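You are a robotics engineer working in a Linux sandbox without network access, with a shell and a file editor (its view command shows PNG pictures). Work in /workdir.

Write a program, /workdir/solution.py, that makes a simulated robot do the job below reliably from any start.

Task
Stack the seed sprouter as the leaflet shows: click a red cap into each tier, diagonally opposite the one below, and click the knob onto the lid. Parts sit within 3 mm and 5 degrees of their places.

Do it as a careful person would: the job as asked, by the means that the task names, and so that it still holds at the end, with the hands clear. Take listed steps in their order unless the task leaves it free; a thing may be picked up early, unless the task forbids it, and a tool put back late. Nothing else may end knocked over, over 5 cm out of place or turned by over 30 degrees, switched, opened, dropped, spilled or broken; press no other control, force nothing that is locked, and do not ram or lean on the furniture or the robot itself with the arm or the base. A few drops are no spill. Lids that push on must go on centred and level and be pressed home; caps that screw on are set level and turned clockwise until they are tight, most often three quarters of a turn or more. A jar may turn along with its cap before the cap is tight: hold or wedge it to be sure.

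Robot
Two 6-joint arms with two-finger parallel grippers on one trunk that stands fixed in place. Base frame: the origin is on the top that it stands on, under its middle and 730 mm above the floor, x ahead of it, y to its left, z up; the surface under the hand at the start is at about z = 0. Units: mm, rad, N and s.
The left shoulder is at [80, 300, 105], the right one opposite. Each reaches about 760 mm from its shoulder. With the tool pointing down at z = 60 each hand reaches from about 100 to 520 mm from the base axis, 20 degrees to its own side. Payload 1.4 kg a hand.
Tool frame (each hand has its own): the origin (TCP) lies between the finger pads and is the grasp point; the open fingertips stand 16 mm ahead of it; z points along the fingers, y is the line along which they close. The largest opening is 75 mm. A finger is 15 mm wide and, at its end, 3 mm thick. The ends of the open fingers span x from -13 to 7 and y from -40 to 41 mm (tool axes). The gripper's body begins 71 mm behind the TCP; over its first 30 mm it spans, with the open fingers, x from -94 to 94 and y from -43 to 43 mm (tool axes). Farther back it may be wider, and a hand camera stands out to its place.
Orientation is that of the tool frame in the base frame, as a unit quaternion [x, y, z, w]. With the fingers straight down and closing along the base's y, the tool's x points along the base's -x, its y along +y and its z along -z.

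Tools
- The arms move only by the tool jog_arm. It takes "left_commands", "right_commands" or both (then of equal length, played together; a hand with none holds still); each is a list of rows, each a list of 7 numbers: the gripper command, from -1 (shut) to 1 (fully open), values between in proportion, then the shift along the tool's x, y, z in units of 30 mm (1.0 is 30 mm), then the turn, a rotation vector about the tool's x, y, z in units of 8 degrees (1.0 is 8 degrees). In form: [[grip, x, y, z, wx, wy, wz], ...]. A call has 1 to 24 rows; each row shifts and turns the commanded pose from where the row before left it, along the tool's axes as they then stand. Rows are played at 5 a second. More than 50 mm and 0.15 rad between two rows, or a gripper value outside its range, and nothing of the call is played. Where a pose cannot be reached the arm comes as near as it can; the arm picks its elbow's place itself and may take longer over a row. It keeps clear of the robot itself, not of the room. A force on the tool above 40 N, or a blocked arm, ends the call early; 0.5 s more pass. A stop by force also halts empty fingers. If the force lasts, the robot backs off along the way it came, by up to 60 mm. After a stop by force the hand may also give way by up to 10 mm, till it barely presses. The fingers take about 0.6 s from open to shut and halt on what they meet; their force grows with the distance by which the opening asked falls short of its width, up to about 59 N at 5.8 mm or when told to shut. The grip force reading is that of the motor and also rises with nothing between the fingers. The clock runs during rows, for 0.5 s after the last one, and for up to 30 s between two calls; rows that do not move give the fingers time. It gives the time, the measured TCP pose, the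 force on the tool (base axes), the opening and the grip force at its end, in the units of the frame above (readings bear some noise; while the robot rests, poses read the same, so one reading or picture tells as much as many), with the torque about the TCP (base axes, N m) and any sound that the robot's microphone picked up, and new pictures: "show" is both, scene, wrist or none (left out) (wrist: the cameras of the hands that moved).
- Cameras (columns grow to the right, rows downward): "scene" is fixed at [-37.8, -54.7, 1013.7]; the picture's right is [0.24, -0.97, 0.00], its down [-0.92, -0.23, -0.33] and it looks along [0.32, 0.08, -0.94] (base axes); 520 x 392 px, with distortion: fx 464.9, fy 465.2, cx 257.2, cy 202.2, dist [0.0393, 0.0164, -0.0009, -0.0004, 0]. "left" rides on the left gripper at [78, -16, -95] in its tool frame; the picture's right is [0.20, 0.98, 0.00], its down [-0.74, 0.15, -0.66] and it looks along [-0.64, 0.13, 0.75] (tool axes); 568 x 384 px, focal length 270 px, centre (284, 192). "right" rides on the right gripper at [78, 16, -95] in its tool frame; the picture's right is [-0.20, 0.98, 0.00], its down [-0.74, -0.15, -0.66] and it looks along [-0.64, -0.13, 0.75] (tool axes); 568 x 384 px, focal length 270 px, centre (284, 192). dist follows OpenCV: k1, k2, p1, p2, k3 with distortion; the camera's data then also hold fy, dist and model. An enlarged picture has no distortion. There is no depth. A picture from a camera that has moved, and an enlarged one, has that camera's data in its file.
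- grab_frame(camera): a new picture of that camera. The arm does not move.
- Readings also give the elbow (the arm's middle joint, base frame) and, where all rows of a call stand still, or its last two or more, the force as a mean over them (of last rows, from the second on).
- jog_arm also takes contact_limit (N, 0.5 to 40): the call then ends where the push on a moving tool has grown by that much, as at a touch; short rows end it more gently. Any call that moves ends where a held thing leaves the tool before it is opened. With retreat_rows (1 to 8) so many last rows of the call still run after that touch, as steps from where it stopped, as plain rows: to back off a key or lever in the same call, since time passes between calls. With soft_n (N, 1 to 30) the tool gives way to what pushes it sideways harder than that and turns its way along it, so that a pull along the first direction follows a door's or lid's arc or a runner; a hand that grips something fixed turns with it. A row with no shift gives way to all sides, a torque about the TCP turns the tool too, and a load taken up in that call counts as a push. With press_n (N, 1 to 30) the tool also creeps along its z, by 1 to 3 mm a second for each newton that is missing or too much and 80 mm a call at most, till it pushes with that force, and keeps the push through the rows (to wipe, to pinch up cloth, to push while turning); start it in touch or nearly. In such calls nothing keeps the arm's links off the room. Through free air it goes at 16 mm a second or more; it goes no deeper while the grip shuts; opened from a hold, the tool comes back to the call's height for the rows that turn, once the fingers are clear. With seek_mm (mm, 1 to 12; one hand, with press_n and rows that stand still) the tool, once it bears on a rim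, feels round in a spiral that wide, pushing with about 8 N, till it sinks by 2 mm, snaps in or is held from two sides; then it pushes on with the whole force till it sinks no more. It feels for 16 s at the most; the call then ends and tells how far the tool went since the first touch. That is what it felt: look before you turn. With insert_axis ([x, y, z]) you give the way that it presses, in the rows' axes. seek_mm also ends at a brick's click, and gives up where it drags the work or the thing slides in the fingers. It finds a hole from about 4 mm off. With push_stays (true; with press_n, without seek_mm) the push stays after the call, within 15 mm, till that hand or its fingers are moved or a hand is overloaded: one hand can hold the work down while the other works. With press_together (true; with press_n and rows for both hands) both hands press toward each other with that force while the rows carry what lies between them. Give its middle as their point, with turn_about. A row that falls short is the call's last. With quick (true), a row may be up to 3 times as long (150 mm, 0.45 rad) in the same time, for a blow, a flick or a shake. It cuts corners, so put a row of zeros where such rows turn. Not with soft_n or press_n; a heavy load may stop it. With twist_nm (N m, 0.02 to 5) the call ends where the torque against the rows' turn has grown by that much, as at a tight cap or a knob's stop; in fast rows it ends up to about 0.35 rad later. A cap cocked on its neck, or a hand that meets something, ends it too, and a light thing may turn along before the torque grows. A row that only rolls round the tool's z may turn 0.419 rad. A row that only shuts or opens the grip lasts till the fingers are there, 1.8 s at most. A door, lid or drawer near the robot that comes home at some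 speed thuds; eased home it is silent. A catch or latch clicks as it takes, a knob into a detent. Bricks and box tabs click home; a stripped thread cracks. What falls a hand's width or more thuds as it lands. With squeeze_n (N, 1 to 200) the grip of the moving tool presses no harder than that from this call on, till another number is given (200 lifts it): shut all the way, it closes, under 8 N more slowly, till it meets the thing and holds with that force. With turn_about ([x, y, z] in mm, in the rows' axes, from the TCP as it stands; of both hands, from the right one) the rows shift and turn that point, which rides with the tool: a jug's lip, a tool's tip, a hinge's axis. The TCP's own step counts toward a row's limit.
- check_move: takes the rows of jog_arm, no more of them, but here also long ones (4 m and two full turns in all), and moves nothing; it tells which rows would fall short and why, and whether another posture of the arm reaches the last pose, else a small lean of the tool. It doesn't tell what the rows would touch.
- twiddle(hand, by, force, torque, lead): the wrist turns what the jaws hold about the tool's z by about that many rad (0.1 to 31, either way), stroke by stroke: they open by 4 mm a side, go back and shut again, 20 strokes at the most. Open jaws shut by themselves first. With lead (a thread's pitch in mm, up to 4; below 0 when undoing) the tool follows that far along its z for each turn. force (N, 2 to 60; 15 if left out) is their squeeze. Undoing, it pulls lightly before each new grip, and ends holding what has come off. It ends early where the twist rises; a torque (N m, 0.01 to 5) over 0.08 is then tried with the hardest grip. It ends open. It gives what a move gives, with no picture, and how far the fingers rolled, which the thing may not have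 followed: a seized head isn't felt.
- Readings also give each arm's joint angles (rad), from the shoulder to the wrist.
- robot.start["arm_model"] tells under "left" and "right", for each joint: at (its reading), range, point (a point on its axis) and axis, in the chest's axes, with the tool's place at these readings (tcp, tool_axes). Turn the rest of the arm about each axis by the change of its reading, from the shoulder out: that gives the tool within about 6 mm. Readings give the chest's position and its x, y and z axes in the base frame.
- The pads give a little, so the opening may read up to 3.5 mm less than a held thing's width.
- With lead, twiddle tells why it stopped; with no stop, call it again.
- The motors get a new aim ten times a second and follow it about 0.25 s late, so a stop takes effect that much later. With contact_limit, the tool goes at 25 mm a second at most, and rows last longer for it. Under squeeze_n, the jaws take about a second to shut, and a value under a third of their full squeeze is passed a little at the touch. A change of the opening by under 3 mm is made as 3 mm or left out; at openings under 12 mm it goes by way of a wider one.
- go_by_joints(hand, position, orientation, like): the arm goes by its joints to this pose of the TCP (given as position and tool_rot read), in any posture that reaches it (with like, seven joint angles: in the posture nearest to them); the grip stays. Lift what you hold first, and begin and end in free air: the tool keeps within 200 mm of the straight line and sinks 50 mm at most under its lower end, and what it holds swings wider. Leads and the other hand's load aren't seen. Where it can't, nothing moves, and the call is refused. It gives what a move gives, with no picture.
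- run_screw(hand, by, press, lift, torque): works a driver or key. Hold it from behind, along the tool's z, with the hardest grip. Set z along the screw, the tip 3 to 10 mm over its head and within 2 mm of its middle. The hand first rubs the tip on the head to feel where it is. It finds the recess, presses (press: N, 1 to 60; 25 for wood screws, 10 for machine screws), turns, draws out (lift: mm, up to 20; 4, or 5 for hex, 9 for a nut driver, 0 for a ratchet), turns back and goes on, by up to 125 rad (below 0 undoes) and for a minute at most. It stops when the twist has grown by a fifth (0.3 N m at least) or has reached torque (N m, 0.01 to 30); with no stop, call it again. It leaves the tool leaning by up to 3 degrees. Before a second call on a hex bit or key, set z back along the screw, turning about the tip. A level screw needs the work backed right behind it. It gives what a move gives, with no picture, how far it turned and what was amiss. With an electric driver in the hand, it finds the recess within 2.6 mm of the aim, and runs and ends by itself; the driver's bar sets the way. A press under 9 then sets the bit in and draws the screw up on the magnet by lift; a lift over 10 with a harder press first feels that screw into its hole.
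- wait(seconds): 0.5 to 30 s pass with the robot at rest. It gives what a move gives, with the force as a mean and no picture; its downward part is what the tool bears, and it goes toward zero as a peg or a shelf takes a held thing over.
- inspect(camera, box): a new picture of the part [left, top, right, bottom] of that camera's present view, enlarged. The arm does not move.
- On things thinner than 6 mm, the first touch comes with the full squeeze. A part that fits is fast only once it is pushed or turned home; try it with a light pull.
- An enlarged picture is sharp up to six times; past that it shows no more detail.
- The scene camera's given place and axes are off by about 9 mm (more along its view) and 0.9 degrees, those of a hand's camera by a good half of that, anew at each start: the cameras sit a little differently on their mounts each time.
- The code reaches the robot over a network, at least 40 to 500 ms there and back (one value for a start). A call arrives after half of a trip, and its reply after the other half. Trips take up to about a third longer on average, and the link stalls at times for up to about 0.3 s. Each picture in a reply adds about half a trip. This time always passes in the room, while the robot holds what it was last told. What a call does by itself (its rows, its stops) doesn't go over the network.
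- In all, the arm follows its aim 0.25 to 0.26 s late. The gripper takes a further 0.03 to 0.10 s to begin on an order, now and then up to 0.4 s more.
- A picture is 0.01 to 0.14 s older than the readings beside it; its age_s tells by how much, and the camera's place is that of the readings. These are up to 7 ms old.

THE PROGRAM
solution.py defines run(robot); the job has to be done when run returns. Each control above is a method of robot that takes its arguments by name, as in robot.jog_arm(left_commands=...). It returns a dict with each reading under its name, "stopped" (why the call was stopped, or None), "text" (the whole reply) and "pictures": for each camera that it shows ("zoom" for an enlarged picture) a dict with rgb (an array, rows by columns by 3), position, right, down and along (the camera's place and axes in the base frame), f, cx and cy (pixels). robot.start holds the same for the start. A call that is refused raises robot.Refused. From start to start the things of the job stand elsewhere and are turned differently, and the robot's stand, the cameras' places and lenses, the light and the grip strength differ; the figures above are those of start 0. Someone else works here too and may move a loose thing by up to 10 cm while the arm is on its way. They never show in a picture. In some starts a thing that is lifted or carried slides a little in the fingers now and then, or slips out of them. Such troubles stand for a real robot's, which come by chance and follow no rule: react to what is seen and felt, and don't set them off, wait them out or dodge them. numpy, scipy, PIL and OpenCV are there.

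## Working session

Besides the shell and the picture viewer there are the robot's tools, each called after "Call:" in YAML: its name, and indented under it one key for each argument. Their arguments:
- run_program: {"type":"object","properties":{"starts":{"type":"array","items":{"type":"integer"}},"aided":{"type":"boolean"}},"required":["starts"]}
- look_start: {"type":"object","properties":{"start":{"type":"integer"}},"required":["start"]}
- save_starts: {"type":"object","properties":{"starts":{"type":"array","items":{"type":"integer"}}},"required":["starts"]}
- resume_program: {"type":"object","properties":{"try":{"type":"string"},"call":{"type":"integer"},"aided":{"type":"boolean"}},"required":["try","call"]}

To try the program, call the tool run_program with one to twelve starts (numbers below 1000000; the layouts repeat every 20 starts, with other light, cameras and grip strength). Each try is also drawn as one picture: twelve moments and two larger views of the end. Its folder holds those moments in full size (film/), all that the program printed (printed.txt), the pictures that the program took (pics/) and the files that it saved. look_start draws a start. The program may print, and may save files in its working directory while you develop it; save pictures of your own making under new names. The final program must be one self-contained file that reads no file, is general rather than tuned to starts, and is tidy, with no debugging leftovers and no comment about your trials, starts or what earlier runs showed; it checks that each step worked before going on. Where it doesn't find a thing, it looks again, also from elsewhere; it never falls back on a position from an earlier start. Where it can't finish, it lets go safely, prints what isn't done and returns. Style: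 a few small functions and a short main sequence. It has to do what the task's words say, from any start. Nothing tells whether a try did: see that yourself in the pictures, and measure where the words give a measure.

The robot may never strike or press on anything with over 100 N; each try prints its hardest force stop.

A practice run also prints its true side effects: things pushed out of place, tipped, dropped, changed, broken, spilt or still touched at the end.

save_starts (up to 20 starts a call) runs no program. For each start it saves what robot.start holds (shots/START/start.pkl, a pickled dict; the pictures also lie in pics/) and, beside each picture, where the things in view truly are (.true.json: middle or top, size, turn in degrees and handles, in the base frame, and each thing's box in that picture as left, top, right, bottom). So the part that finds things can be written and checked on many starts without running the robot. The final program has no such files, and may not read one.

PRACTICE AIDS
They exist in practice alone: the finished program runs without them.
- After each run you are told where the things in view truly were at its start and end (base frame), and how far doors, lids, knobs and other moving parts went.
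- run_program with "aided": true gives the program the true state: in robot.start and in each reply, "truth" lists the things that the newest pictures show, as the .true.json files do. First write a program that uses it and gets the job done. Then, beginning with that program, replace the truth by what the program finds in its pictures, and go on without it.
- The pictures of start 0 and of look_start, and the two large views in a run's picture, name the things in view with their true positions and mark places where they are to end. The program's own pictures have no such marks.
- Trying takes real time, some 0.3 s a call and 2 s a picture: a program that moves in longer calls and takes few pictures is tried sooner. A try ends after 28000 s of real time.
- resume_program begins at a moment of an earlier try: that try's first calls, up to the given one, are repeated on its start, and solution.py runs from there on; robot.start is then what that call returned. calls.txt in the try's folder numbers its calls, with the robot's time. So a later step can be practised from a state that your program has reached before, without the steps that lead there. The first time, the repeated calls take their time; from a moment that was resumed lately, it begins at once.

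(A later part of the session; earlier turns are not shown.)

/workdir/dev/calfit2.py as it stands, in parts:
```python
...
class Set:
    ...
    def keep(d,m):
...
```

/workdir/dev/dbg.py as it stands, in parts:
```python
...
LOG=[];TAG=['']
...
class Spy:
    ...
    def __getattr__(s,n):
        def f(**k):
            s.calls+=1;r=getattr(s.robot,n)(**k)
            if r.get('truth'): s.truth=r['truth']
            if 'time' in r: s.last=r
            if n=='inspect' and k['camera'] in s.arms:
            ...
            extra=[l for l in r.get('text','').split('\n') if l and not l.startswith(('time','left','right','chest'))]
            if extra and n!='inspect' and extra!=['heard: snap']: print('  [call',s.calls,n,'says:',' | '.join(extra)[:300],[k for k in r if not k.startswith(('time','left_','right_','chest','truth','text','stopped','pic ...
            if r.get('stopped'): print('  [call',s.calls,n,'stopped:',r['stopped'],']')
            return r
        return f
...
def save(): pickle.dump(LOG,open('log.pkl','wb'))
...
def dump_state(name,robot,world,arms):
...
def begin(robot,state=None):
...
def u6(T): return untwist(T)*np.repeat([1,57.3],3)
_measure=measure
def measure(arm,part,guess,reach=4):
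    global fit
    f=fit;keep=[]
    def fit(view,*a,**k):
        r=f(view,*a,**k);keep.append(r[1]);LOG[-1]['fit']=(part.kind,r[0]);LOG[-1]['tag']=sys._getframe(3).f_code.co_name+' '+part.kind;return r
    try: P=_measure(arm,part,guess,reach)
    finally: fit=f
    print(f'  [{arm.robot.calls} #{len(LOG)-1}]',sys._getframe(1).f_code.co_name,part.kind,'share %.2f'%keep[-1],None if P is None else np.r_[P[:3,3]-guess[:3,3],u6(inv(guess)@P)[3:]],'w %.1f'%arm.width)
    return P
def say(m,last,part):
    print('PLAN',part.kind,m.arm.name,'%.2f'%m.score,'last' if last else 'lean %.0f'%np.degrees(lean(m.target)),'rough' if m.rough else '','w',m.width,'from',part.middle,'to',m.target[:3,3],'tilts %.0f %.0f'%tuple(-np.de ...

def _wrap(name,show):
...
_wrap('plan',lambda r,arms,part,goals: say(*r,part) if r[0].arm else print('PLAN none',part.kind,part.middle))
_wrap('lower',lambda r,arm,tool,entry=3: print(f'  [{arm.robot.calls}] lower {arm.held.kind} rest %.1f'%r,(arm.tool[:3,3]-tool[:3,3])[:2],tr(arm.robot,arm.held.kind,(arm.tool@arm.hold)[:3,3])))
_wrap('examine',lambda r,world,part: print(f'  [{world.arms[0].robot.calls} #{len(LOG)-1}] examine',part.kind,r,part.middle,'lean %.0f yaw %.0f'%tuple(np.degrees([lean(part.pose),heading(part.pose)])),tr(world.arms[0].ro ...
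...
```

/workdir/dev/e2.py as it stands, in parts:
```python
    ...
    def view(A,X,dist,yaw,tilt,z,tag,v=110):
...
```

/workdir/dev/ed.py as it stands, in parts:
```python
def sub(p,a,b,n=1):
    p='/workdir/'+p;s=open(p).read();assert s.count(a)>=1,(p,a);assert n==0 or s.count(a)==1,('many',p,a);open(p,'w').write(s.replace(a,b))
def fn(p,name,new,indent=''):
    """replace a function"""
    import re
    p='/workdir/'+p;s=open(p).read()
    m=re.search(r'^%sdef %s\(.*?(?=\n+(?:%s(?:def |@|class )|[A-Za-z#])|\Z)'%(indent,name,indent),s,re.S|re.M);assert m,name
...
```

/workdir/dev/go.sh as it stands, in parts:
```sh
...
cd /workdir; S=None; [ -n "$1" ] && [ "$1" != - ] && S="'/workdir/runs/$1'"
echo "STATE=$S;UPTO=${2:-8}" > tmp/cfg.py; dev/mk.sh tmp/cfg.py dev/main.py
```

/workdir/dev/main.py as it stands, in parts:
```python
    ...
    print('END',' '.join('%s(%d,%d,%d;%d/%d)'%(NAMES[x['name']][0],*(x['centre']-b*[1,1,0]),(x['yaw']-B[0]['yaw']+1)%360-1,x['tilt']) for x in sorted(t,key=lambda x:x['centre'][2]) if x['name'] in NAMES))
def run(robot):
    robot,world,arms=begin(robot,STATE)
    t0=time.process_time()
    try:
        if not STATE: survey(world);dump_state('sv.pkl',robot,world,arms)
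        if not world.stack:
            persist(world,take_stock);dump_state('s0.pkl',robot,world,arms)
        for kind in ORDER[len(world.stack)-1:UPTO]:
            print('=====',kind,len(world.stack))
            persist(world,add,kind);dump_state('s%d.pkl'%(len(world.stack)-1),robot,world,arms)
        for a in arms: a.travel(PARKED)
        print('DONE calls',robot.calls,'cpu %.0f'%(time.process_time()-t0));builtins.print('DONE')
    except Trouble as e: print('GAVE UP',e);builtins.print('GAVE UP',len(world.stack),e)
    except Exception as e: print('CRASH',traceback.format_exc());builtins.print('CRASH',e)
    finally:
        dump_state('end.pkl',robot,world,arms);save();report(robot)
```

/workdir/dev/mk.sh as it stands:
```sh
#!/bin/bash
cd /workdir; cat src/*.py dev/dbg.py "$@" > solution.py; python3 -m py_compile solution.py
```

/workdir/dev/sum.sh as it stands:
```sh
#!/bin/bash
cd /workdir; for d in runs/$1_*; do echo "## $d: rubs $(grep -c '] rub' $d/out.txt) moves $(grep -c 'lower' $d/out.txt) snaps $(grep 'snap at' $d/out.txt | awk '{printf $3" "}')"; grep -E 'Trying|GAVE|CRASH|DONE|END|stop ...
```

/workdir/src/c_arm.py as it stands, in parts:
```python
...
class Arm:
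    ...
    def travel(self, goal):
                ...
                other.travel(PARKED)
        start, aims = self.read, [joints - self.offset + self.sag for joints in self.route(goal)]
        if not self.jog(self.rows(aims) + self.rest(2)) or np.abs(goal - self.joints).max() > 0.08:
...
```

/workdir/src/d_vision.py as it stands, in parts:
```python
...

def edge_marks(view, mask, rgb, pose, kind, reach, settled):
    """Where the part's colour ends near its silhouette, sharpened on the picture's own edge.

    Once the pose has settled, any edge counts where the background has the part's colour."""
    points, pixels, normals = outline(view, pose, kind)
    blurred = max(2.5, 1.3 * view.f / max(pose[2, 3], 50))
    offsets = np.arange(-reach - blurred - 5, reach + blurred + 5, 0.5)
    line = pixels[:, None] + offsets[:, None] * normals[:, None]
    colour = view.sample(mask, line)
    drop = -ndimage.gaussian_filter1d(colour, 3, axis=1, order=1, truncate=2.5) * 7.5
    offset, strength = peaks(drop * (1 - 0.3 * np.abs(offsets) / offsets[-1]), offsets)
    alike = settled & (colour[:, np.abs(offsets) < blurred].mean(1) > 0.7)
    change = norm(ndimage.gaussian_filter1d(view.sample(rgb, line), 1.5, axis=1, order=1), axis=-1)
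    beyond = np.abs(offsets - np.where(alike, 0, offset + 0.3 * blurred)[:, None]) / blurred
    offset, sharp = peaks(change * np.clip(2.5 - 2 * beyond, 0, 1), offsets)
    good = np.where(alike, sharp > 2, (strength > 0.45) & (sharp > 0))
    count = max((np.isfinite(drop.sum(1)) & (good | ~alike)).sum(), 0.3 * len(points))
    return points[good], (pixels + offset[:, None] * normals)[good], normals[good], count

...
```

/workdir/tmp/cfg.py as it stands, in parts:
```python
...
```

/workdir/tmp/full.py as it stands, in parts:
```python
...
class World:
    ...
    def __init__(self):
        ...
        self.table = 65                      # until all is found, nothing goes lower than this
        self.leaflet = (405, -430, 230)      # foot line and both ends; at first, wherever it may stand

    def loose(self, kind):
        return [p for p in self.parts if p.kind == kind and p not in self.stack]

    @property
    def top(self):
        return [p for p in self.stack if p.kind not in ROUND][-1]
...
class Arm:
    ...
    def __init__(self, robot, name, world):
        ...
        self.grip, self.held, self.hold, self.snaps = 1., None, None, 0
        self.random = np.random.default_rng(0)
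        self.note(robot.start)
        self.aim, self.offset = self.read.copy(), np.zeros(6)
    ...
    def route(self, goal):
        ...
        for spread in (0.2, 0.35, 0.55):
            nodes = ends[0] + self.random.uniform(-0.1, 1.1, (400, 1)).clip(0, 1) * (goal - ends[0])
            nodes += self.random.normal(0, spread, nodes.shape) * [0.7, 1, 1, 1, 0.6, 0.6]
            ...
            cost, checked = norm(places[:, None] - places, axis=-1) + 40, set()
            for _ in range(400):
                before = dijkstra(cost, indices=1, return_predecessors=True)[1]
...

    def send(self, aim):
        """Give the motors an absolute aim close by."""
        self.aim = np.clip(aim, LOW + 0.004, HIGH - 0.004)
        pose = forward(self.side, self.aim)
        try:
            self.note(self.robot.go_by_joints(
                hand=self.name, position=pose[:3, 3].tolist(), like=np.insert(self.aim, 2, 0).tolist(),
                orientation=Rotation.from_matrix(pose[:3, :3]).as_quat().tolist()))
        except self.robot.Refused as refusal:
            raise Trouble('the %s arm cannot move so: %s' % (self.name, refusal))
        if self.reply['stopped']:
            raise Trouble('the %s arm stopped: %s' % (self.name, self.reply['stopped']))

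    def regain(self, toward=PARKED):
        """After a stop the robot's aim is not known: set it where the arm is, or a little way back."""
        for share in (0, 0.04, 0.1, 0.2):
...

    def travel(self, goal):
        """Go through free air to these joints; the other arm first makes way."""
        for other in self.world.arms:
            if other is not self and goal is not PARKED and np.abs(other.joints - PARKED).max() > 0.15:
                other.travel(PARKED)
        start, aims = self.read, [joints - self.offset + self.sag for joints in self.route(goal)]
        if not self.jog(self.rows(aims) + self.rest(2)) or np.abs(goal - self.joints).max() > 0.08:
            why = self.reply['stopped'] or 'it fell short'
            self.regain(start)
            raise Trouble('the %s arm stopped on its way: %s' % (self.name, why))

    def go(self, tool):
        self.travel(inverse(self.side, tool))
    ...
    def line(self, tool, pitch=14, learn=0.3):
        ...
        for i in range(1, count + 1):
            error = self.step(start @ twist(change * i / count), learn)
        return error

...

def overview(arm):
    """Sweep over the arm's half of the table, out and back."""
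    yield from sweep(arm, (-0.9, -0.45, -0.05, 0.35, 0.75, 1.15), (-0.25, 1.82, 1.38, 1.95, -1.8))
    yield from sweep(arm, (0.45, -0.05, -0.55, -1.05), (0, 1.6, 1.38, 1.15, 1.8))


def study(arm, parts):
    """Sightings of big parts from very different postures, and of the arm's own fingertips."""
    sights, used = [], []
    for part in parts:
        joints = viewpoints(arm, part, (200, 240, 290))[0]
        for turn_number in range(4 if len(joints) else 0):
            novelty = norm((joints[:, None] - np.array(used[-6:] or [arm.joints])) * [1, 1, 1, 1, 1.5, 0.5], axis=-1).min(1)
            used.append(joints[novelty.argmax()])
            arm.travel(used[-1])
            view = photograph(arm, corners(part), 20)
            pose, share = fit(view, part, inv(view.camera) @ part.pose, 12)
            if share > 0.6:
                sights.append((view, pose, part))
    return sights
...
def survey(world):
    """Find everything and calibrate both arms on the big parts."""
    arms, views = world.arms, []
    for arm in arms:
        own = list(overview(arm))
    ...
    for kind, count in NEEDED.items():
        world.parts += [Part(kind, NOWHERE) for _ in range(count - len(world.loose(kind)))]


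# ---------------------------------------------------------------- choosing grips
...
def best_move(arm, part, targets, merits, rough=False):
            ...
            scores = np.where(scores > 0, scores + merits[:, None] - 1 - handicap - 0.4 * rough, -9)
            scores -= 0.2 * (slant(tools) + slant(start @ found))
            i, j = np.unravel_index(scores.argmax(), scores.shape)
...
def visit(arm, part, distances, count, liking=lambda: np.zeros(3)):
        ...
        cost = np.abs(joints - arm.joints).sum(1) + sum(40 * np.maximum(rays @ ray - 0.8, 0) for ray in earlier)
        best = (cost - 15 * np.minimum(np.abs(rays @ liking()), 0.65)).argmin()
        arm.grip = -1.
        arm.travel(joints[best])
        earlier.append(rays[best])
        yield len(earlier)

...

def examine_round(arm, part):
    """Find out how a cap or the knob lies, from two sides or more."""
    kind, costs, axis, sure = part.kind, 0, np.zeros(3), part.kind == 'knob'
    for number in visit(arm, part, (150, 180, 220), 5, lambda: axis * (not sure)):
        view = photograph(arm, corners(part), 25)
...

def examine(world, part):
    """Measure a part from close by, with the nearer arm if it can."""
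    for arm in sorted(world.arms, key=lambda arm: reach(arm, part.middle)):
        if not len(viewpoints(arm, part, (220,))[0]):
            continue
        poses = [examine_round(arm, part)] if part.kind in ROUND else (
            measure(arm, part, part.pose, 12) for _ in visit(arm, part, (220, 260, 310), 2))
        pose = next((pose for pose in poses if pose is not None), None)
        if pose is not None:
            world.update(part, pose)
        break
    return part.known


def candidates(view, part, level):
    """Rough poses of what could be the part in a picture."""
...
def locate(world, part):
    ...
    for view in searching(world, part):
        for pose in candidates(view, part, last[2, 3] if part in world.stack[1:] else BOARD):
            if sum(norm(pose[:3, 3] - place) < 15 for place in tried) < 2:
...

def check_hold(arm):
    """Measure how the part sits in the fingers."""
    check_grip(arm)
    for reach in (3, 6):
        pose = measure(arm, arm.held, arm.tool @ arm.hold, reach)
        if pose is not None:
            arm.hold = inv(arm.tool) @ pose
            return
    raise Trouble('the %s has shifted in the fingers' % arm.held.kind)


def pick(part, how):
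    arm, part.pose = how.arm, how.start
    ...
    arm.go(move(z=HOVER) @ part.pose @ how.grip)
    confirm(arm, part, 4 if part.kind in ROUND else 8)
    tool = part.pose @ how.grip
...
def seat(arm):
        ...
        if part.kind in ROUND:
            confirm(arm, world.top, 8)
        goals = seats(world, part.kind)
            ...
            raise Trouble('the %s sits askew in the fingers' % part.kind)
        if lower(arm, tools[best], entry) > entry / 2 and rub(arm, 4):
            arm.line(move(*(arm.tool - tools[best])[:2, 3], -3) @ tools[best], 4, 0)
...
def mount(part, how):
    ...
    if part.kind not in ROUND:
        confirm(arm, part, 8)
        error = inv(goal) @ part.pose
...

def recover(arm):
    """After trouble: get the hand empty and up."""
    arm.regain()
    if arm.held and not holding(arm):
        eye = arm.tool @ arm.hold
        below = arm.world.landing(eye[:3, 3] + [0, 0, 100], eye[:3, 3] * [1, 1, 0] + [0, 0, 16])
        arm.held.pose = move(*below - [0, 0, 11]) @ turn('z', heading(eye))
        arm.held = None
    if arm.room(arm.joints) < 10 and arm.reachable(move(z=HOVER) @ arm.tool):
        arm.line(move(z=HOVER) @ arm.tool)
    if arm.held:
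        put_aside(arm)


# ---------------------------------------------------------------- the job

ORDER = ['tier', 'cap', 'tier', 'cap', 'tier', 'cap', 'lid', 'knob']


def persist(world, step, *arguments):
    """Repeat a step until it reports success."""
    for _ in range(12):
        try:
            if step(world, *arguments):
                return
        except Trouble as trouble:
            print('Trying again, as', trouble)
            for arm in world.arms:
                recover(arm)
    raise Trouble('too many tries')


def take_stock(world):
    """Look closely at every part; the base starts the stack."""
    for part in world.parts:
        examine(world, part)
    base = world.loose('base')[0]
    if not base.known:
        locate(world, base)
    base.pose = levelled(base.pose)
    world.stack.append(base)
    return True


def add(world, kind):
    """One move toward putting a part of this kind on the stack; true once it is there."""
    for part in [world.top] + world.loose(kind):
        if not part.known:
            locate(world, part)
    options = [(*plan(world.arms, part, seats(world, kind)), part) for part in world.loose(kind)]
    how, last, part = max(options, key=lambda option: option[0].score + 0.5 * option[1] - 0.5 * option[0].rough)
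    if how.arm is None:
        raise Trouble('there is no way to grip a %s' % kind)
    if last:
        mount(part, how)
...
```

View /workdir/tmp/a.png

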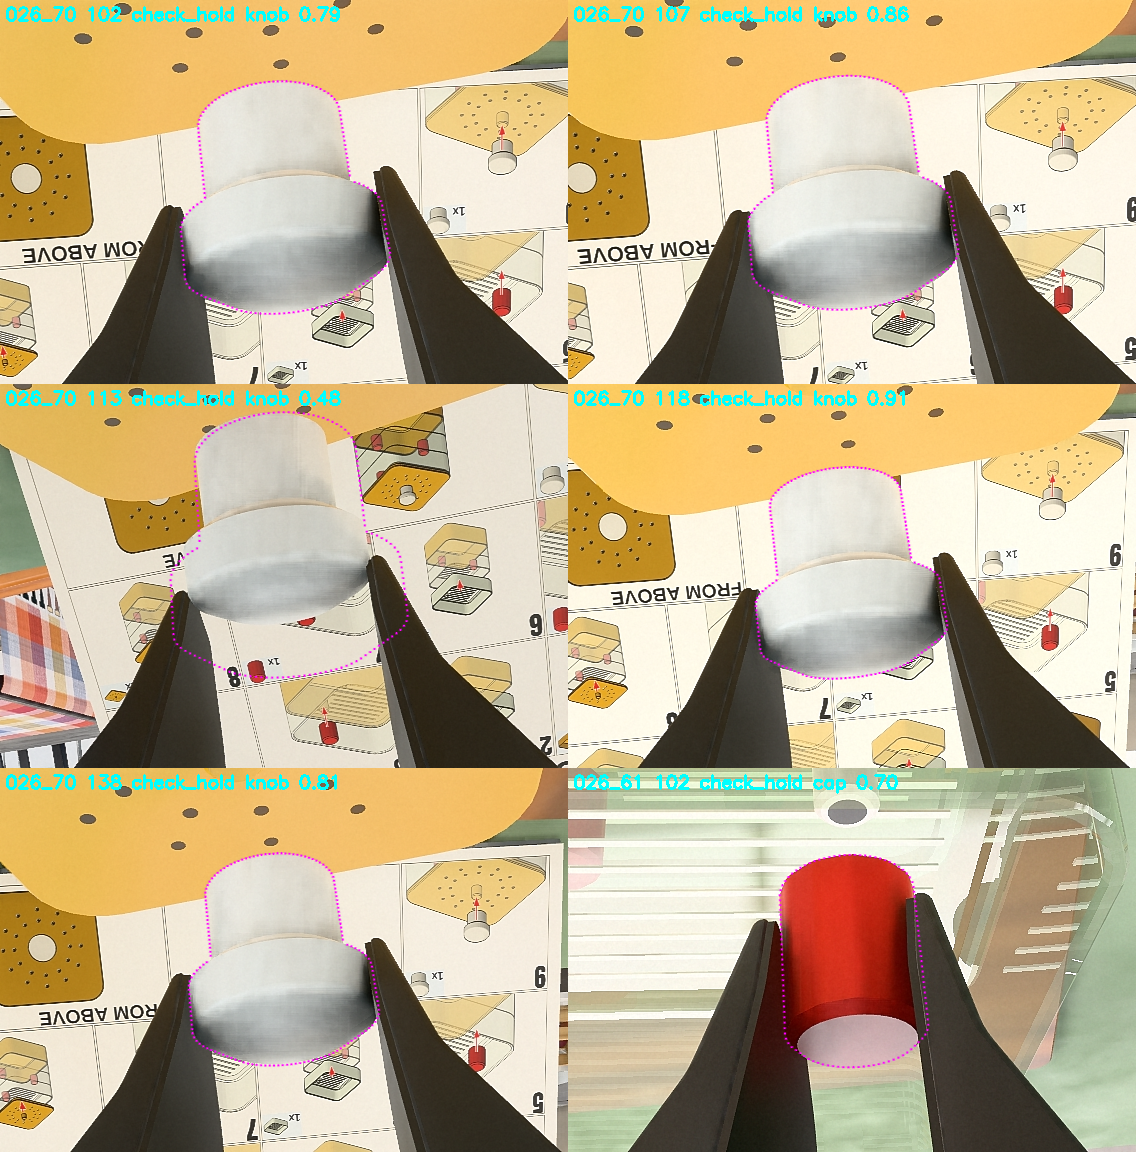

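```bash
cd /workdir && cat > tmp/e.py <<'E'
exec(open('/workdir/dev/ed.py').read())
P='src/d_vision.py'
fn(P,'edge_marks','''
def edge_marks(view, mask, rgb, pose, kind, reach, settled):
    """Where the part's colour ends near its silhouette, sharpened on the picture's own edge.

    Once the pose has settled, a plain edge counts where the colour tells nothing."""
    points, pixels, normals = outline(view, pose, kind)
    blurred = max(2.5, 1.3 * view.f / max(pose[2, 3], 50))
    offsets = np.arange(-reach - blurred - 5, reach + blurred + 5, 0.5)
    line = pixels[:, None] + offsets[:, None] * normals[:, None]
    drop = -ndimage.gaussian_filter1d(view.sample(mask, line), 3, axis=1, order=1, truncate=2.5) * 7.5
    offset, strength = peaks(drop * (1 - 0.3 * np.abs(offsets) / offsets[-1]), offsets)
    coloured, visible = strength > 0.45, np.isfinite(drop.sum(1))
    change = norm(ndimage.gaussian_filter1d(view.sample(rgb, line), 1.5, axis=1, order=1), axis=-1)
    beyond = np.abs(offsets - coloured[:, None] * (offset[:, None] + 0.3 * blurred)) / blurred
    offset, sharp = peaks(change * np.clip(2.5 - 2 * beyond, 0, 1), offsets)
    good = np.where(coloured, sharp > 0, settled & visible & (sharp > 2))
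    return points[good], (pixels + offset[:, None] * normals)[good], normals[good], max(visible.sum(), 0.3 * len(points))
''')
E
python3 tmp/e.py;  python3 dev/t_out.py 026 > tmp/new.txt 2>&1; cut -c1-200 tmp/new.txt
```

```text
026_start61 109 check_hold knob best [ 0.49 -0.07 -0.5  -0.    0.66] min 0.64 | off:
026_start61 110 check_hold knob best [ 0.43 -0.06 -0.48  0.    0.67] min 0.64 | off:
026_start68 89 confirm cap best [-2.42 -9.85  6.73  0.    0.99] min 0.00 | off: 0:0.00(2,9,-7,0) 1:0.00(4,9,-7,0) 2:0.00(4,10,-7,0)
026_start68 114 <genexpr> lid best [-4.57 -1.82 -2.01 -0.42  0.98] min 0.98 | off:
026_start68 115 <genexpr> lid best [-14.35   1.04   5.52   0.5    0.97] min 0.97 | off:
026_start68 123 check_hold lid best [ 3.03 -0.1  -0.64 -1.11  0.18] min 0.14 | off: 1:0.15(-4,0,1,1) 2:0.15(-4,-0,0,1) 3:0.14(-5,-0,1,2)
026_start68 124 check_hold lid best [10.48 -1.4  -1.69 -2.19  0.8 ] min 0.17 | off: 3:0.17(-9,1,1,2)
026_start70 102 check_hold knob best [ 2.39 -0.45 -1.91  0.    0.81] min 0.70 | off:
026_start70 103 check_hold knob best [ 1.6  -0.27 -1.26 -0.    0.76] min 0.72 | off:
026_start70 107 check_hold knob best [-2.52  0.48 -2.05  0.    0.85] min 0.79 | off:
026_start70 108 check_hold knob best [-1.63  0.27 -1.32  0.    0.83] min 0.73 | off:
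026_start70 112 check_hold knob best [ 0.76 -0.05  0.64 -0.    0.61] min 0.48 | off: 0:0.48(3,-1,1,0)
026_start70 113 check_hold knob best [ 0.23 -0.2   0.28 -0.    0.49] min 0.44 | off:
026_start70 118 check_hold knob best [ 2.71 -1.81  1.84 -0.    0.39] min 0.36 | off:
026_start70 127 check_hold knob best [-0.92  0.21 -0.79 -0.    0.81] min 0.71 | off:
026_start70 132 check_hold knob best [-2.04  0.33 -1.69 -0.    0.83] min 0.81 | off:
026_start70 133 check_hold knob best [-1.07  0.23 -0.87  0.    0.8 ] min 0.75 | off:
026_start70 137 check_hold knob best [-1.57  0.31 -1.29 -0.    0.82] min 0.70 | off:
026_start70 138 check_hold knob best [-2.2   0.42 -1.79 -0.    0.79] min 0.69 | off:
026_start70 142 check_hold knob best [-1.42  0.28 -1.21  0.    0.79] min 0.69 | off:
026_start70 143 check_hold knob best [-1.37  0.23 -1.17  0.    0.8 ] min 0.71 | off:
026_start70 148 check_hold knob best [-0.24  0.01 -0.25 -0.    0.67] min 0.64 | off:
8 of 880 0.03 s each
<genexpr> lid 15 [0.69 0.97 1.  ]
<genexpr> base 9 [0.85 0.86 0.91]
confirm base 9 [0.99 0.99 1.  ]
confirm cap 78 [0.82 0.93 0.99]
check_hold cap 29 [0.89 0.99 1.  ]
confirm lid 22 [0.82 0.86 0.92]
check_hold lid 8 [0.18 0.61 0.88]
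confirm knob 19 [0.97 0.98 1.  ]
check_hold knob 31 [0.39 0.66 0.8 ]
```

```bash
cd /workdir && cat > tmp/q.py <<'E'
exec(open('/workdir/dev/lib.py').read())
import re
rows=[]
for r in sorted(glob.glob('runs/026_*')):
    L,arms,V=load(r);out=open(r+'/out.txt').read().split('\n')
    for n,l in enumerate(out):
        m=re.search(r'lower (tier|lid) rest (\S+) \[(.*?)\]',l)
        if m and 'confirm' in out[n+1]:
            k=re.search(r'#(\d+)\] confirm \w+ share \S+ \[(.*?)\]',out[n+1]);i=int(k[1]);v=V[i];d=np.array(k[2].split(),float)
            T=forward(v.arm.side,v.read+v.arm.offset);f=-T[:2,0]/norm(T[:2,0]);rad=T[:2,3]-[60,300*v.arm.side];rad/=norm(rad)
            e=np.array(m[3].split(),float)
            c=apply(v.camera@v.e['fit'][1],[0,0,0])[:2]-T[:2,3];s=np.array([-f[1],f[0]]);s=s*np.sign(s@c) if m[1]=='tier' else s
            print(r[-2:],m[1],v.arm.name[0],'rest',m[2],'fwd %.1f side %.1f radial %.1f'%(d[:2]@f,d[:2]@s,d[:2]@rad),'| tool err fwd %.1f side %.1f'%(e@f,e@s),'tilt %.0f'%np.degrees(slant(T)))
E
python3 tmp/q.py; grep -h END runs/026_*/out.txt
```

```text
61 tier r rest -1.1 fwd 0.6 side -0.9 radial -0.2 | tool err fwd 0.6 side -0.1 tilt 6
61 tier l rest 0.7 fwd 0.1 side -1.2 radial -0.7 | tool err fwd 0.7 side 0.0 tilt 16
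61 tier l rest 0.1 fwd 0.3 side -1.3 radial -0.6 | tool err fwd 0.6 side 0.8 tilt 27
61 lid r rest -0.7 fwd -0.8 side -0.1 radial -0.8 | tool err fwd -0.0 side 0.3 tilt 25
63 tier r rest -0.6 fwd -0.6 side -0.7 radial -0.9 | tool err fwd -0.6 side 0.1 tilt 1
63 tier r rest -0.7 fwd -0.0 side 1.1 radial -0.6 | tool err fwd 0.5 side 0.3 tilt 10
63 tier r rest -0.7 fwd -0.9 side -0.6 radial -0.4 | tool err fwd 1.7 side 0.1 tilt 41
63 lid r rest -1.0 fwd -0.9 side 0.8 radial -1.1 | tool err fwd 0.5 side 0.3 tilt 25
64 tier r rest -1.7 fwd 0.2 side 0.8 radial -0.8 | tool err fwd -0.1 side -0.2 tilt 0
64 tier r rest -0.8 fwd -1.3 side 1.2 radial -1.6 | tool err fwd -0.3 side -0.8 tilt 5
64 tier r rest 1.0 fwd 0.2 side -1.1 radial 0.4 | tool err fwd -0.0 side 0.9 tilt 16
64 lid r rest -1.3 fwd -0.7 side 0.2 radial -0.7 | tool err fwd 0.6 side 0.1 tilt 21
65 tier l rest -0.1 fwd 1.1 side -1.0 radial -1.3 | tool err fwd 0.6 side -0.2 tilt 1
65 tier r rest 0.5 fwd 0.2 side -0.1 radial 0.1 | tool err fwd 0.5 side 0.4 tilt 11
66 tier r rest -0.5 fwd 0.4 side -1.3 radial -1.2 | tool err fwd 0.0 side 0.9 tilt 1
66 tier r rest 3.3 fwd 0.8 side 7.6 radial -1.3 | tool err fwd -0.4 side 2.0 tilt 18
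66 tier r rest -0.6 fwd -0.2 side 0.8 radial -0.3 | tool err fwd 0.7 side 0.1 tilt 10
66 tier l rest 1.3 fwd -1.5 side 0.0 radial -1.5 | tool err fwd 1.0 side -0.4 tilt 37
66 lid r rest -0.5 fwd -0.8 side 0.7 radial -0.7 | tool err fwd 0.8 side 1.0 tilt 25
67 tier r rest -0.4 fwd -0.3 side -0.1 radial -0.3 | tool err fwd -0.5 side -0.2 tilt 0
67 tier r rest 1.2 fwd -0.3 side 0.5 radial -0.2 | tool err fwd 0.1 side -0.4 tilt 5
67 tier r rest 1.4 fwd 1.1 side -0.1 radial 1.0 | tool err fwd -0.4 side 0.3 tilt 21
68 tier r rest -0.8 fwd -0.0 side -1.1 radial -1.1 | tool err fwd -0.8 side 0.4 tilt 1
68 tier l rest -0.4 fwd -0.6 side 1.0 radial -1.0 | tool err fwd -0.1 side -0.6 tilt 21
68 tier l rest 1.1 fwd -0.4 side -1.4 radial -0.5 | tool err fwd 0.2 side 0.1 tilt 27
69 tier r rest -0.1 fwd 0.0 side -1.5 radial -1.1 | tool err fwd -0.1 side 0.7 tilt 1
69 tier r rest -0.7 fwd -0.3 side 0.6 radial -0.6 | tool err fwd 0.1 side 0.5 tilt 15
69 tier r rest 0.1 fwd -0.8 side 0.9 radial -1.2 | tool err fwd 0.1 side -0.9 tilt 42
69 lid r rest 1.0 fwd -0.8 side 1.0 radial -0.9 | tool err fwd -0.2 side -0.6 tilt 25
70 tier r rest -1.6 fwd 0.2 side 1.2 radial -1.2 | tool err fwd 0.5 side -0.2 tilt 0
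70 tier r rest 1.3 fwd -2.5 side -0.4 radial -2.0 | tool err fwd 1.2 side -0.2 tilt 12
70 tier r rest 1.5 fwd -0.7 side -0.3 radial -0.5 | tool err fwd -0.7 side -0.2 tilt 21
70 lid r rest -0.2 fwd -0.3 side 0.3 radial -0.3 | tool err fwd 0.2 side 0.3 tilt 30
END c(-112,-294,9;317/90) l(154,-127,18;356/7) c(-72,423,19;161/90) c(43,469,19;102/90) k(172,-251,24;197/0) b(0,0,25;0/0) t(-13,308,32;172/0) t(134,392,32;158/0) t(4,-225,32;176/0)
END k(-74,-156,14;125/180) b(0,0,25;0/0) c(-33,-23,58;172/0) t(-1,0,65;0/0) c(31,22,95;221/0) t(-1,-1,102;180/0) c(-35,-24,132;267/0) t(-2,-1,139;-1/0) l(-3,-1,166;89/0)
END k(182,-160,19;147/137) b(0,0,25;0/0) c(5,40,58;305/0) t(-1,1,65;90/0) t(-1,1,102;270/0) t(-1,0,139;90/0) l(-2,0,166;90/0)
END b(0,0,25;0/0) t(-1,0,65;89/0) t(-2,0,102;269/0) t(-3,0,139;89/0) l(-3,0,166;179/0) k(-3,0,179;283/0)
END c(-57,396,19;47/90) l(197,-294,22;17/0) k(66,-356,24;221/0) b(0,0,25;0/0) t(-7,288,32;255/0) c(19,35,58;322/0) t(-1,1,65;0/0) t(-1,1,102;180/0)
END b(0,0,25;0/0) c(17,35,58;-1/0) t(0,-1,65;270/0) c(-17,-37,95;202/0) t(0,-2,102;90/0) t(0,-1,139;269/0) l(1,0,166;-1/0) k(1,0,179;14/0)
END l(163,-347,22;197/0) k(26,-426,24;240/0) b(0,0,25;0/0) t(-1,0,65;90/0) c(14,-37,95;158/0) t(-1,0,102;271/0) c(-16,36,132;341/0) t(-1,-1,139;90/0)
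END l(-138,91,12;85/0) k(45,-375,24;71/0) b(0,0,25;0/0) c(-5,40,58;53/0) t(-1,1,65;90/0) c(3,-39,95;244/0) t(-1,0,102;271/0) c(-4,40,132;353/0) t(0,1,139;91/0)
END k(135,-11,14;156/0) b(0,0,25;0/0) c(-24,31,58;223/0) t(-1,-1,65;90/0) c(22,-32,95;11/0) t(-1,-1,102;270/0) t(-2,0,139;90/0) l(-3,0,166;270/0)
```

```bash
cd /workdir && cat > tmp/e.py <<'E'
exec(open('/workdir/dev/ed.py').read())
W,A,F,G,H,I,J=['src/%s.py'%n for n in 'b_world c_arm f_look g_plan h_find i_handle j_main'.split()]
sub(W,"""        self.leaflet = (405, -430, 230)      # foot line and both ends; at first, wherever it may stand
""","""        self.leaflet = (405, -430, 230)      # foot line and both ends; at first, wherever it may stand
        self.setbacks, self.random = 0, np.random.default_rng(0)

    def jitter(self, shape=None):
        \"\"\"Noise from 0 to 1 at most for choices, so that what keeps going wrong is tried differently.\"\"\"
        return self.random.uniform(0, np.clip(self.setbacks - 1, 0, 4) / 4, shape)
""")
sub(A,"        self.random = np.random.default_rng(0)\n","")
sub(A,"self.random.","self.world.random.",0)
fn(A,'send','''
    def send(self, aim):
        """Give the motors an absolute aim close by."""
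        aim = np.clip(aim, LOW + 0.004, HIGH - 0.004)
        pose = forward(self.side, aim)
        try:
            self.note(self.robot.go_by_joints(
                hand=self.name, position=pose[:3, 3].tolist(), like=np.insert(aim, 2, 0).tolist(),
                orientation=Rotation.from_matrix(pose[:3, :3]).as_quat().tolist()))
            self.aim = aim
        except self.robot.Refused:
            self.jog(self.rows([aim]))
        if self.reply['stopped']:
            raise Trouble('the %s arm stopped: %s' % (self.name, self.reply['stopped']))
''','    ')
fn(A,'regain','''
    def regain(self):
        """After a stop, or where the arm fell short, set the aim where the arm is."""
        self.aim = self.read + self.sag
        self.send(self.aim)
''','    ')
fn(A,'travel','''
    def travel(self, goal):
        """Go through free air to these joints; the other arm first makes way."""
        for other in self.world.arms:
            if other is not self and goal is not PARKED and np.abs(other.joints - PARKED).max() > 0.15:
                other.travel(PARKED)
        aims = [joints - self.offset + self.sag for joints in self.route(goal)]
        if not self.jog(self.rows(aims) + self.rest(2)) or np.abs(goal - self.joints).max() > 0.08:
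            why = self.reply['stopped'] or 'it fell short'
            self.regain()
            raise Trouble('the %s arm stopped on its way: %s' % (self.name, why))
''','    ')
fn(A,'settle','''
    def settle(self, tool, within=0.6):
        for _ in range(6):
            error = norm(self.step(tool))
            if error < within:
                break
        if error > 4:
            raise Trouble('the %s hand does not get to its place' % self.name)
''','    ')
sub(A,"""            error = self.step(start @ twist(change * i / count), learn)
        return error""","""            self.step(start @ twist(change * i / count), learn)""")

fn(F,'sweep','''
def arrives(arm, joints):
    """Go to a viewpoint; one that turns out to be out of reach is left out."""
    try:
        arm.travel(joints)
        return True
    except Trouble:
        return False
''')
fn(F,'overview','''
def overview(arm):
    """Pictures from high up, as the arm swings out and back over its half of the table."""
    arm.grip = -1.
    for swings, shape in (((-0.9, -0.45, -0.05, 0.35, 0.75, 1.15), (-0.25, 1.82, 1.38, 1.95, -1.8)),
                          ((0.45, -0.05, -0.55, -1.05), (0, 1.6, 1.38, 1.15, 1.8))):
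        for swing in swings:
            if arrives(arm, np.r_[swing, shape] - arm.world.jitter(6) * [0.4, 0, 0, 0, 0, shape[-1]]):
                yield photograph(arm)
''')
sub(F,"""            arm.travel(used[-1])
            view = photograph(arm, corners(part), 20)
            pose, share = fit(view, part, inv(view.camera) @ part.pose, 12)
            if share > 0.6:
                sights.append((view, pose, part))""","""            if arrives(arm, used[-1]):
                view = photograph(arm, corners(part), 20)
                pose, share = fit(view, part, inv(view.camera) @ part.pose, 12)
                sights += [(view, pose, part)] * bool(share > 0.6)""")
sub(F,"for turn_number in range","for _ in range")
sub(F,"""    arms, views = world.arms, []
""","""    arms, views, world.parts = world.arms, [], []
""")
sub(F,"""        world.parts += [Part(kind, NOWHERE) for _ in range(count - len(world.loose(kind)))]
""","""        world.parts += [Part(kind, NOWHERE) for _ in range(count - len(world.loose(kind)))]
    return True
""")
sub(G,"scores -= 0.2 * (slant(tools) + slant(start @ found))","scores -= 0.2 * (slant(tools) + slant(start @ found)) + 0.6 * arm.world.jitter(scores.shape)")

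fn(H,'measure','''
def measure(arm, part, guesses, reach):
    """The pose of a part that shows from here near one of these poses, the likeliest first; or None."""
    view = photograph(arm, apply(guesses[0], np.concatenate(SOLIDS[part.kind])), reach + 12)
    least = 0.55 if part.kind != 'tier' else 0.2 if arm.held and arm.held.kind == 'cap' else 0.4
    best = None
    for guess in guesses:
        pose, share = fit(view, part, inv(view.camera) @ guess, reach)
        if share > least and (part.kind != 'cap' or part is arm.held or open_end(view, pose) >= 0):
            best, least = view.camera @ pose, share + 0.1
        if least > 0.85:
            break
    return best
''')
fn(H,'confirm','''
def confirm(arm, part):
    """Measure a part from where the hand is."""
    small = part.kind in ROUND
    shifts = np.r_[[[0, 0, 0]], ring(9, 0)[::6]] if small else np.zeros((1, 3))
    pose = measure(arm, part, move(*shifts.T) @ part.pose, 4 if small else 8)
    if pose is None:
        part.known = False
        raise Trouble('the %s is not where it was' % part.kind)
    arm.world.update(part, pose)
''')
sub(H,"""        best = (cost - 15 * np.minimum(np.abs(rays @ liking()), 0.65)).argmin()
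        arm.grip = -1.
        arm.travel(joints[best])
        earlier.append(rays[best])
        yield len(earlier)""","""        best = (cost - 15 * np.minimum(np.abs(rays @ liking()), 0.65) + 8 * arm.world.jitter(len(cost))).argmin()
        arm.grip = -1.
        earlier.append(rays[best])
        if arrives(arm, joints[best]):
            yield len(earlier)""")
fn(H,'examine','''
def examine(world, part):
    """Measure a part from close by, with the nearer arm if it can."""
    distances = (150, 180, 220) if part.kind in ROUND else (170, 220, 260, 310)
    for arm in sorted(world.arms, key=lambda arm: reach(arm, part.middle) + 400 * world.jitter()):
        if len(viewpoints(arm, part, distances)[0]):
            poses = [examine_round(arm, part, distances)] if part.kind in ROUND else (
                measure(arm, part, [part.pose], 12) for _ in visit(arm, part, distances, 2))
            pose = next((pose for pose in poses if pose is not None), None)
            if pose is not None:
                world.update(part, pose)
            break
    return part.known
''')
sub(H,"def examine_round(arm, part):","def examine_round(arm, part, distances):")
sub(H,"visit(arm, part, (150, 180, 220), 5,","visit(arm, part, distances, 5,")
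fn(H,'candidates','''
def candidates(view, part):
    """Rough poses of what could be the part in a picture."""
    world = view.arm.world
    if part.kind in ROUND:
        places = [world.landing(view.camera[:3, 3], place) for place in spot_small(view, part.kind)]
        return [move(*place) @ move(z=-HEIGHT[part.kind] / 2) for place in places if unclaimed(view, part, place)]
    if part in world.stack:
        levels = [part.pose[2, 3]]
    else:
        levels = [BOARD] + [world.top.pose[2, 3] + HEIGHT[world.top.kind] for _ in world.stack[:1]]
    finder = find_tiers if part.kind == 'tier' else find_yellow
    poses = [view.camera @ pose for level in levels for kind, pose, _ in finder(view, level) if kind == part.kind]
    return [pose for pose in poses if unclaimed(view, part, pose[:3, 3])]
''')
sub(H,"candidates(view, part, last[2, 3] if part in world.stack[1:] else BOARD)","candidates(view, part)")

fn(I,'check_hold','''
def check_hold(arm):
    """Measure how the part sits in the fingers; it may have slid down or swung about the pads."""
    check_grip(arm)
    swing, slide = grid(radians([0, 14, -14, 28, -28]), (0, 3, 6))
    pads = arm.tool @ move(z=PAD)
    guesses = move(z=-slide) @ pads @ turn('y', swing) @ move(z=-PAD) @ arm.hold
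    pose = measure(arm, arm.held, guesses, 3)
    if pose is None:
        raise Trouble('the %s has shifted in the fingers' % arm.held.kind)
    arm.hold = inv(arm.tool) @ pose
''')
sub(I,"confirm(arm, part, 4 if part.kind in ROUND else 8)","confirm(arm, part)")
sub(I,"confirm(arm, world.top, 8)","confirm(arm, world.top)",0)
sub(I,"confirm(arm, part, 8)","confirm(arm, part)")
fn(I,'lower','''
def lower(arm, tool, entry=3, enough=-9):
    """Come straight down to a pose until something bears the hand or it is low enough; gives the height left."""
    arm.line(move(z=entry + 4) @ tool)
    arm.settle(move(z=entry + 4) @ tool, 0.5)
    for z in np.arange(entry + 1.5, -9, -2.5):
        short = arm.step(move(z=z) @ tool, 0)[2]
        if short > 4.5 or z + short < enough:
            break
    return z + short
''')
sub(I,"if lower(arm, tools[best], entry) > entry / 2","if lower(arm, tools[best], entry, -9 if part.kind in ROUND else 1.5) > entry / 2")
fn(I,'recover','''
def recover(arm):
    """After trouble: get the hand empty and up."""
    arm.regain()
    if arm.held and not holding(arm):
        eye = arm.tool @ arm.hold
        below = arm.world.landing(eye[:3, 3] + [0, 0, 100], eye[:3, 3] * [1, 1, 0] + [0, 0, 16])
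        arm.held.pose = move(*below - [0, 0, 11]) @ turn('z', heading(eye))
        arm.held = None
    if arm.room(arm.joints) < 10 and arm.reachable(move(z=HOVER) @ arm.tool):
        arm.line(move(z=HOVER) @ arm.tool)
    if arm.held:
        put_aside(arm)
''')
open('/workdir/'+J,'w').write('''

# ---------------------------------------------------------------- the job

ORDER = ['base', 'tier', 'cap', 'tier', 'cap', 'tier', 'cap', 'lid', 'knob']


def persist(world, step, *arguments, tries=16):
    """Repeat a step until it reports success; after trouble, first get the hands free."""
    world.setbacks, troubled = 0, False
    for _ in range(tries):
        try:
            for arm in world.arms * troubled:
                recover(arm)
            troubled = False
            if step(world, *arguments):
                return True
        except Trouble as trouble:
            print('Setback:', trouble)
            world.setbacks, troubled = world.setbacks + 1, True
    return False


def take_stock(world):
    """Look closely at every part; the base starts the stack."""
    for part in world.parts:
        examine(world, part)
    base = world.loose('base')[0]
    if not base.known:
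        locate(world, base)
    base.pose = levelled(base.pose)
    world.stack.append(base)
    return True


def add(world, kind):
    """One move toward putting a part of this kind on the stack; true once it is there."""
    for part in world.loose(kind) + [world.top]:
        if not part.known:
            locate(world, part)
    options = [(*plan(world.arms, part, seats(world, kind)), part) for part in world.loose(kind)]
    how, last, part = max(options, key=lambda option: option[0].score + 0.5 * option[1] - 0.5 * option[0].rough)
    if how.arm is None:
        raise Trouble('there is no way to grip a %s' % kind)
    if last:
        mount(part, how)
    else:
        pick(part, how)
        set_down(how.arm, how.target @ how.grip)
    return last


def withdraw(world):
    """Empty the hands and take them clear."""
    for arm in world.arms:
        recover(arm)
        arm.travel(PARKED)
    return True


def run(robot):
    world = World()
    world.arms = [Arm(robot, name, world) for name in SIDES]
    if persist(world, survey, tries=3) and persist(world, take_stock, tries=4):
        for kind in ORDER[1:]:
            if not persist(world, add, kind):
                break
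    persist(world, withdraw, tries=5)
    missing = ORDER[len(world.stack):]
    print('Not done, still to be stacked: ' + ', '.join(missing) if missing else 'The sprouter is stacked.')
''')
D='dev/dbg.py'
s=open(D).read();i=s.index('_measure=measure');j=s.index('def say(')
s=s[:i]+'''_measure=measure
def measure(arm,part,guesses,reach):
    global fit
    f=fit;keep=[]
    def fit(view,*a,**k):
        r=f(view,*a,**k);keep.append((r[1],r[0],view));return r
    try: P=_measure(arm,part,guesses,reach)
    finally: fit=f
    b=max(keep,key=lambda k:k[0]);guess=guesses[0];who=sys._getframe(1).f_code.co_name.replace('<genexpr>','look')
    LOG[-1]['fit']=(part.kind,b[1] if P is None else inv(b[2].camera)@P);LOG[-1]['tag']=who+' '+part.kind;LOG[-1]['guesses']=inv(b[2].camera)@np.array(guesses)
    print(f'  [{arm.robot.calls} #{len(LOG)-1}]',who,part.kind,'share',*['%.2f'%k[0] for k in keep[:6]],None if P is None else np.r_[P[:3,3]-guess[:3,3],u6(inv(guess)@P)[3:]],'w %.1f'%arm.width)
    return P
'''+s[j:]
s=s.replace("lambda r,arm,tool,entry=3: print(f'  [{arm.robot.calls}] lower","lambda r,arm,tool,*a: print(f'  [{arm.robot.calls}] lower")
s=s.replace("s.calls+=1;r=getattr(s.robot,n)(**k)","""s.calls+=1
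            try: r=getattr(s.robot,n)(**k)
            except s.Refused as e: print('  [call',s.calls,n,'REFUSED',e,']');raise""")
s=s.replace("""            if r.get('stopped'): print('  [call',s.calls,n,'stopped:',r['stopped'],']')\n""","")
s=s.replace("""' | '.join(extra)[:300],[k for k in r if not k.startswith(('time','left_','right_','chest','truth','text','stopped','pictures'))],']')""","""' | '.join(extra)[:120],']')""").replace("if extra and n!='inspect'","if extra and n not in('inspect','grab_frame')")
open(D,'w').write(s)
s=open('dev/main.py').read();i=s.index('def run(robot)')
s=s[:i]+'''def run(robot):
    robot,world,arms=begin(robot,STATE)
    t0=time.process_time()
    try:
        if not STATE:
            if not persist(world,survey,tries=3): raise Trouble('survey')
            dump_state('sv.pkl',robot,world,arms)
        if not world.stack:
            if not persist(world,take_stock,tries=4): raise Trouble('stock')
            dump_state('s0.pkl',robot,world,arms)
        for kind in ORDER[len(world.stack):UPTO+1]:
            print('=====',kind,len(world.stack))
            if not persist(world,add,kind): persist(world,withdraw,tries=5);raise Trouble(kind)
            dump_state('s%d.pkl'%(len(world.stack)-1),robot,world,arms)
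        persist(world,withdraw,tries=5)
        print('DONE calls',robot.calls,'cpu %.0f'%(time.process_time()-t0));builtins.print('DONE')
    except Trouble as e: print('GAVE UP',e);builtins.print('GAVE UP',len(world.stack),e)
    except Exception as e: print('CRASH',traceback.format_exc());builtins.print('CRASH',e)
    finally:
        dump_state('end.pkl',robot,world,arms);save();report(robot)
'''
open('dev/main.py','w').write(s)
E
python3 tmp/e.py && sed -i 's/Trying|/Setback|REFUSED|/; s/stopped|says/says/' dev/sum.sh && dev/go.sh && python3 -m pyflakes tmp/full.py 2>/dev/null | head; sed -n '/def send/,/def go/p' src/c_arm.py
```

```text
    def send(self, aim):
        """Give the motors an absolute aim close by."""
        aim = np.clip(aim, LOW + 0.004, HIGH - 0.004)
        pose = forward(self.side, aim)
        try:
            self.note(self.robot.go_by_joints(
                hand=self.name, position=pose[:3, 3].tolist(), like=np.insert(aim, 2, 0).tolist(),
                orientation=Rotation.from_matrix(pose[:3, :3]).as_quat().tolist()))
            self.aim = aim
        except self.robot.Refused:
            self.jog(self.rows([aim]))
        if self.reply['stopped']:
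            raise Trouble('the %s arm stopped: %s' % (self.name, self.reply['stopped']))

    def regain(self):
        """After a stop, or where the arm fell short, set the aim where the arm is."""
        self.aim = self.read + self.sag
        self.send(self.aim)

    def travel(self, goal):
        """Go through free air to these joints; the other arm first makes way."""
        for other in self.world.arms:
            if other is not self and goal is not PARKED and np.abs(other.joints - PARKED).max() > 0.15:
                other.travel(PARKED)
        aims = [joints - self.offset + self.sag for joints in self.route(goal)]
        if not self.jog(self.rows(aims) + self.rest(2)) or np.abs(goal - self.joints).max() > 0.08:
            why = self.reply['stopped'] or 'it fell short'
            self.regain()
            raise Trouble('the %s arm stopped on its way: %s' % (self.name, why))

    def go(self, tool):
```

```bash
cd /workdir && cat > tmp/e.py <<'E'
exec(open('/workdir/dev/ed.py').read())
A='src/c_arm.py'
fn(A,'send','''
    def order(self, aim):
        """Give the motors an absolute aim close by; false if the robot refuses it."""
        aim = np.clip(aim, LOW + 0.004, HIGH - 0.004)
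        pose = forward(self.side, aim)
        try:
            self.note(self.robot.go_by_joints(
                hand=self.name, position=pose[:3, 3].tolist(), like=np.insert(aim, 2, 0).tolist(),
                orientation=Rotation.from_matrix(pose[:3, :3]).as_quat().tolist()))
        except self.robot.Refused:
            return False
        self.aim = aim
        return True

    def send(self, aim):
        if not self.order(aim):
            self.jog(self.rows([aim]))
        if self.reply['stopped']:
            raise Trouble('the %s arm stopped: %s' % (self.name, self.reply['stopped']))
''','    ')
fn(A,'regain','''
    def regain(self, back=0):
        """After a stop or a shortfall, set the aim where the arm is; failing that, a little way back."""
        self.aim = self.read + self.sag
        for share in (0, 0.05, 0.15):
            if self.order(self.aim + share * back):
                break
''','    ')
sub(A,"        aims = [joints - self.offset + self.sag for joints in self.route(goal)]","        start, aims = self.read, [joints - self.offset + self.sag for joints in self.route(goal)]")
sub(A,"            self.regain()\n","            self.regain(start - self.read)\n")
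E
python3 tmp/e.py && dev/go.sh
```

```text
(no output)
```

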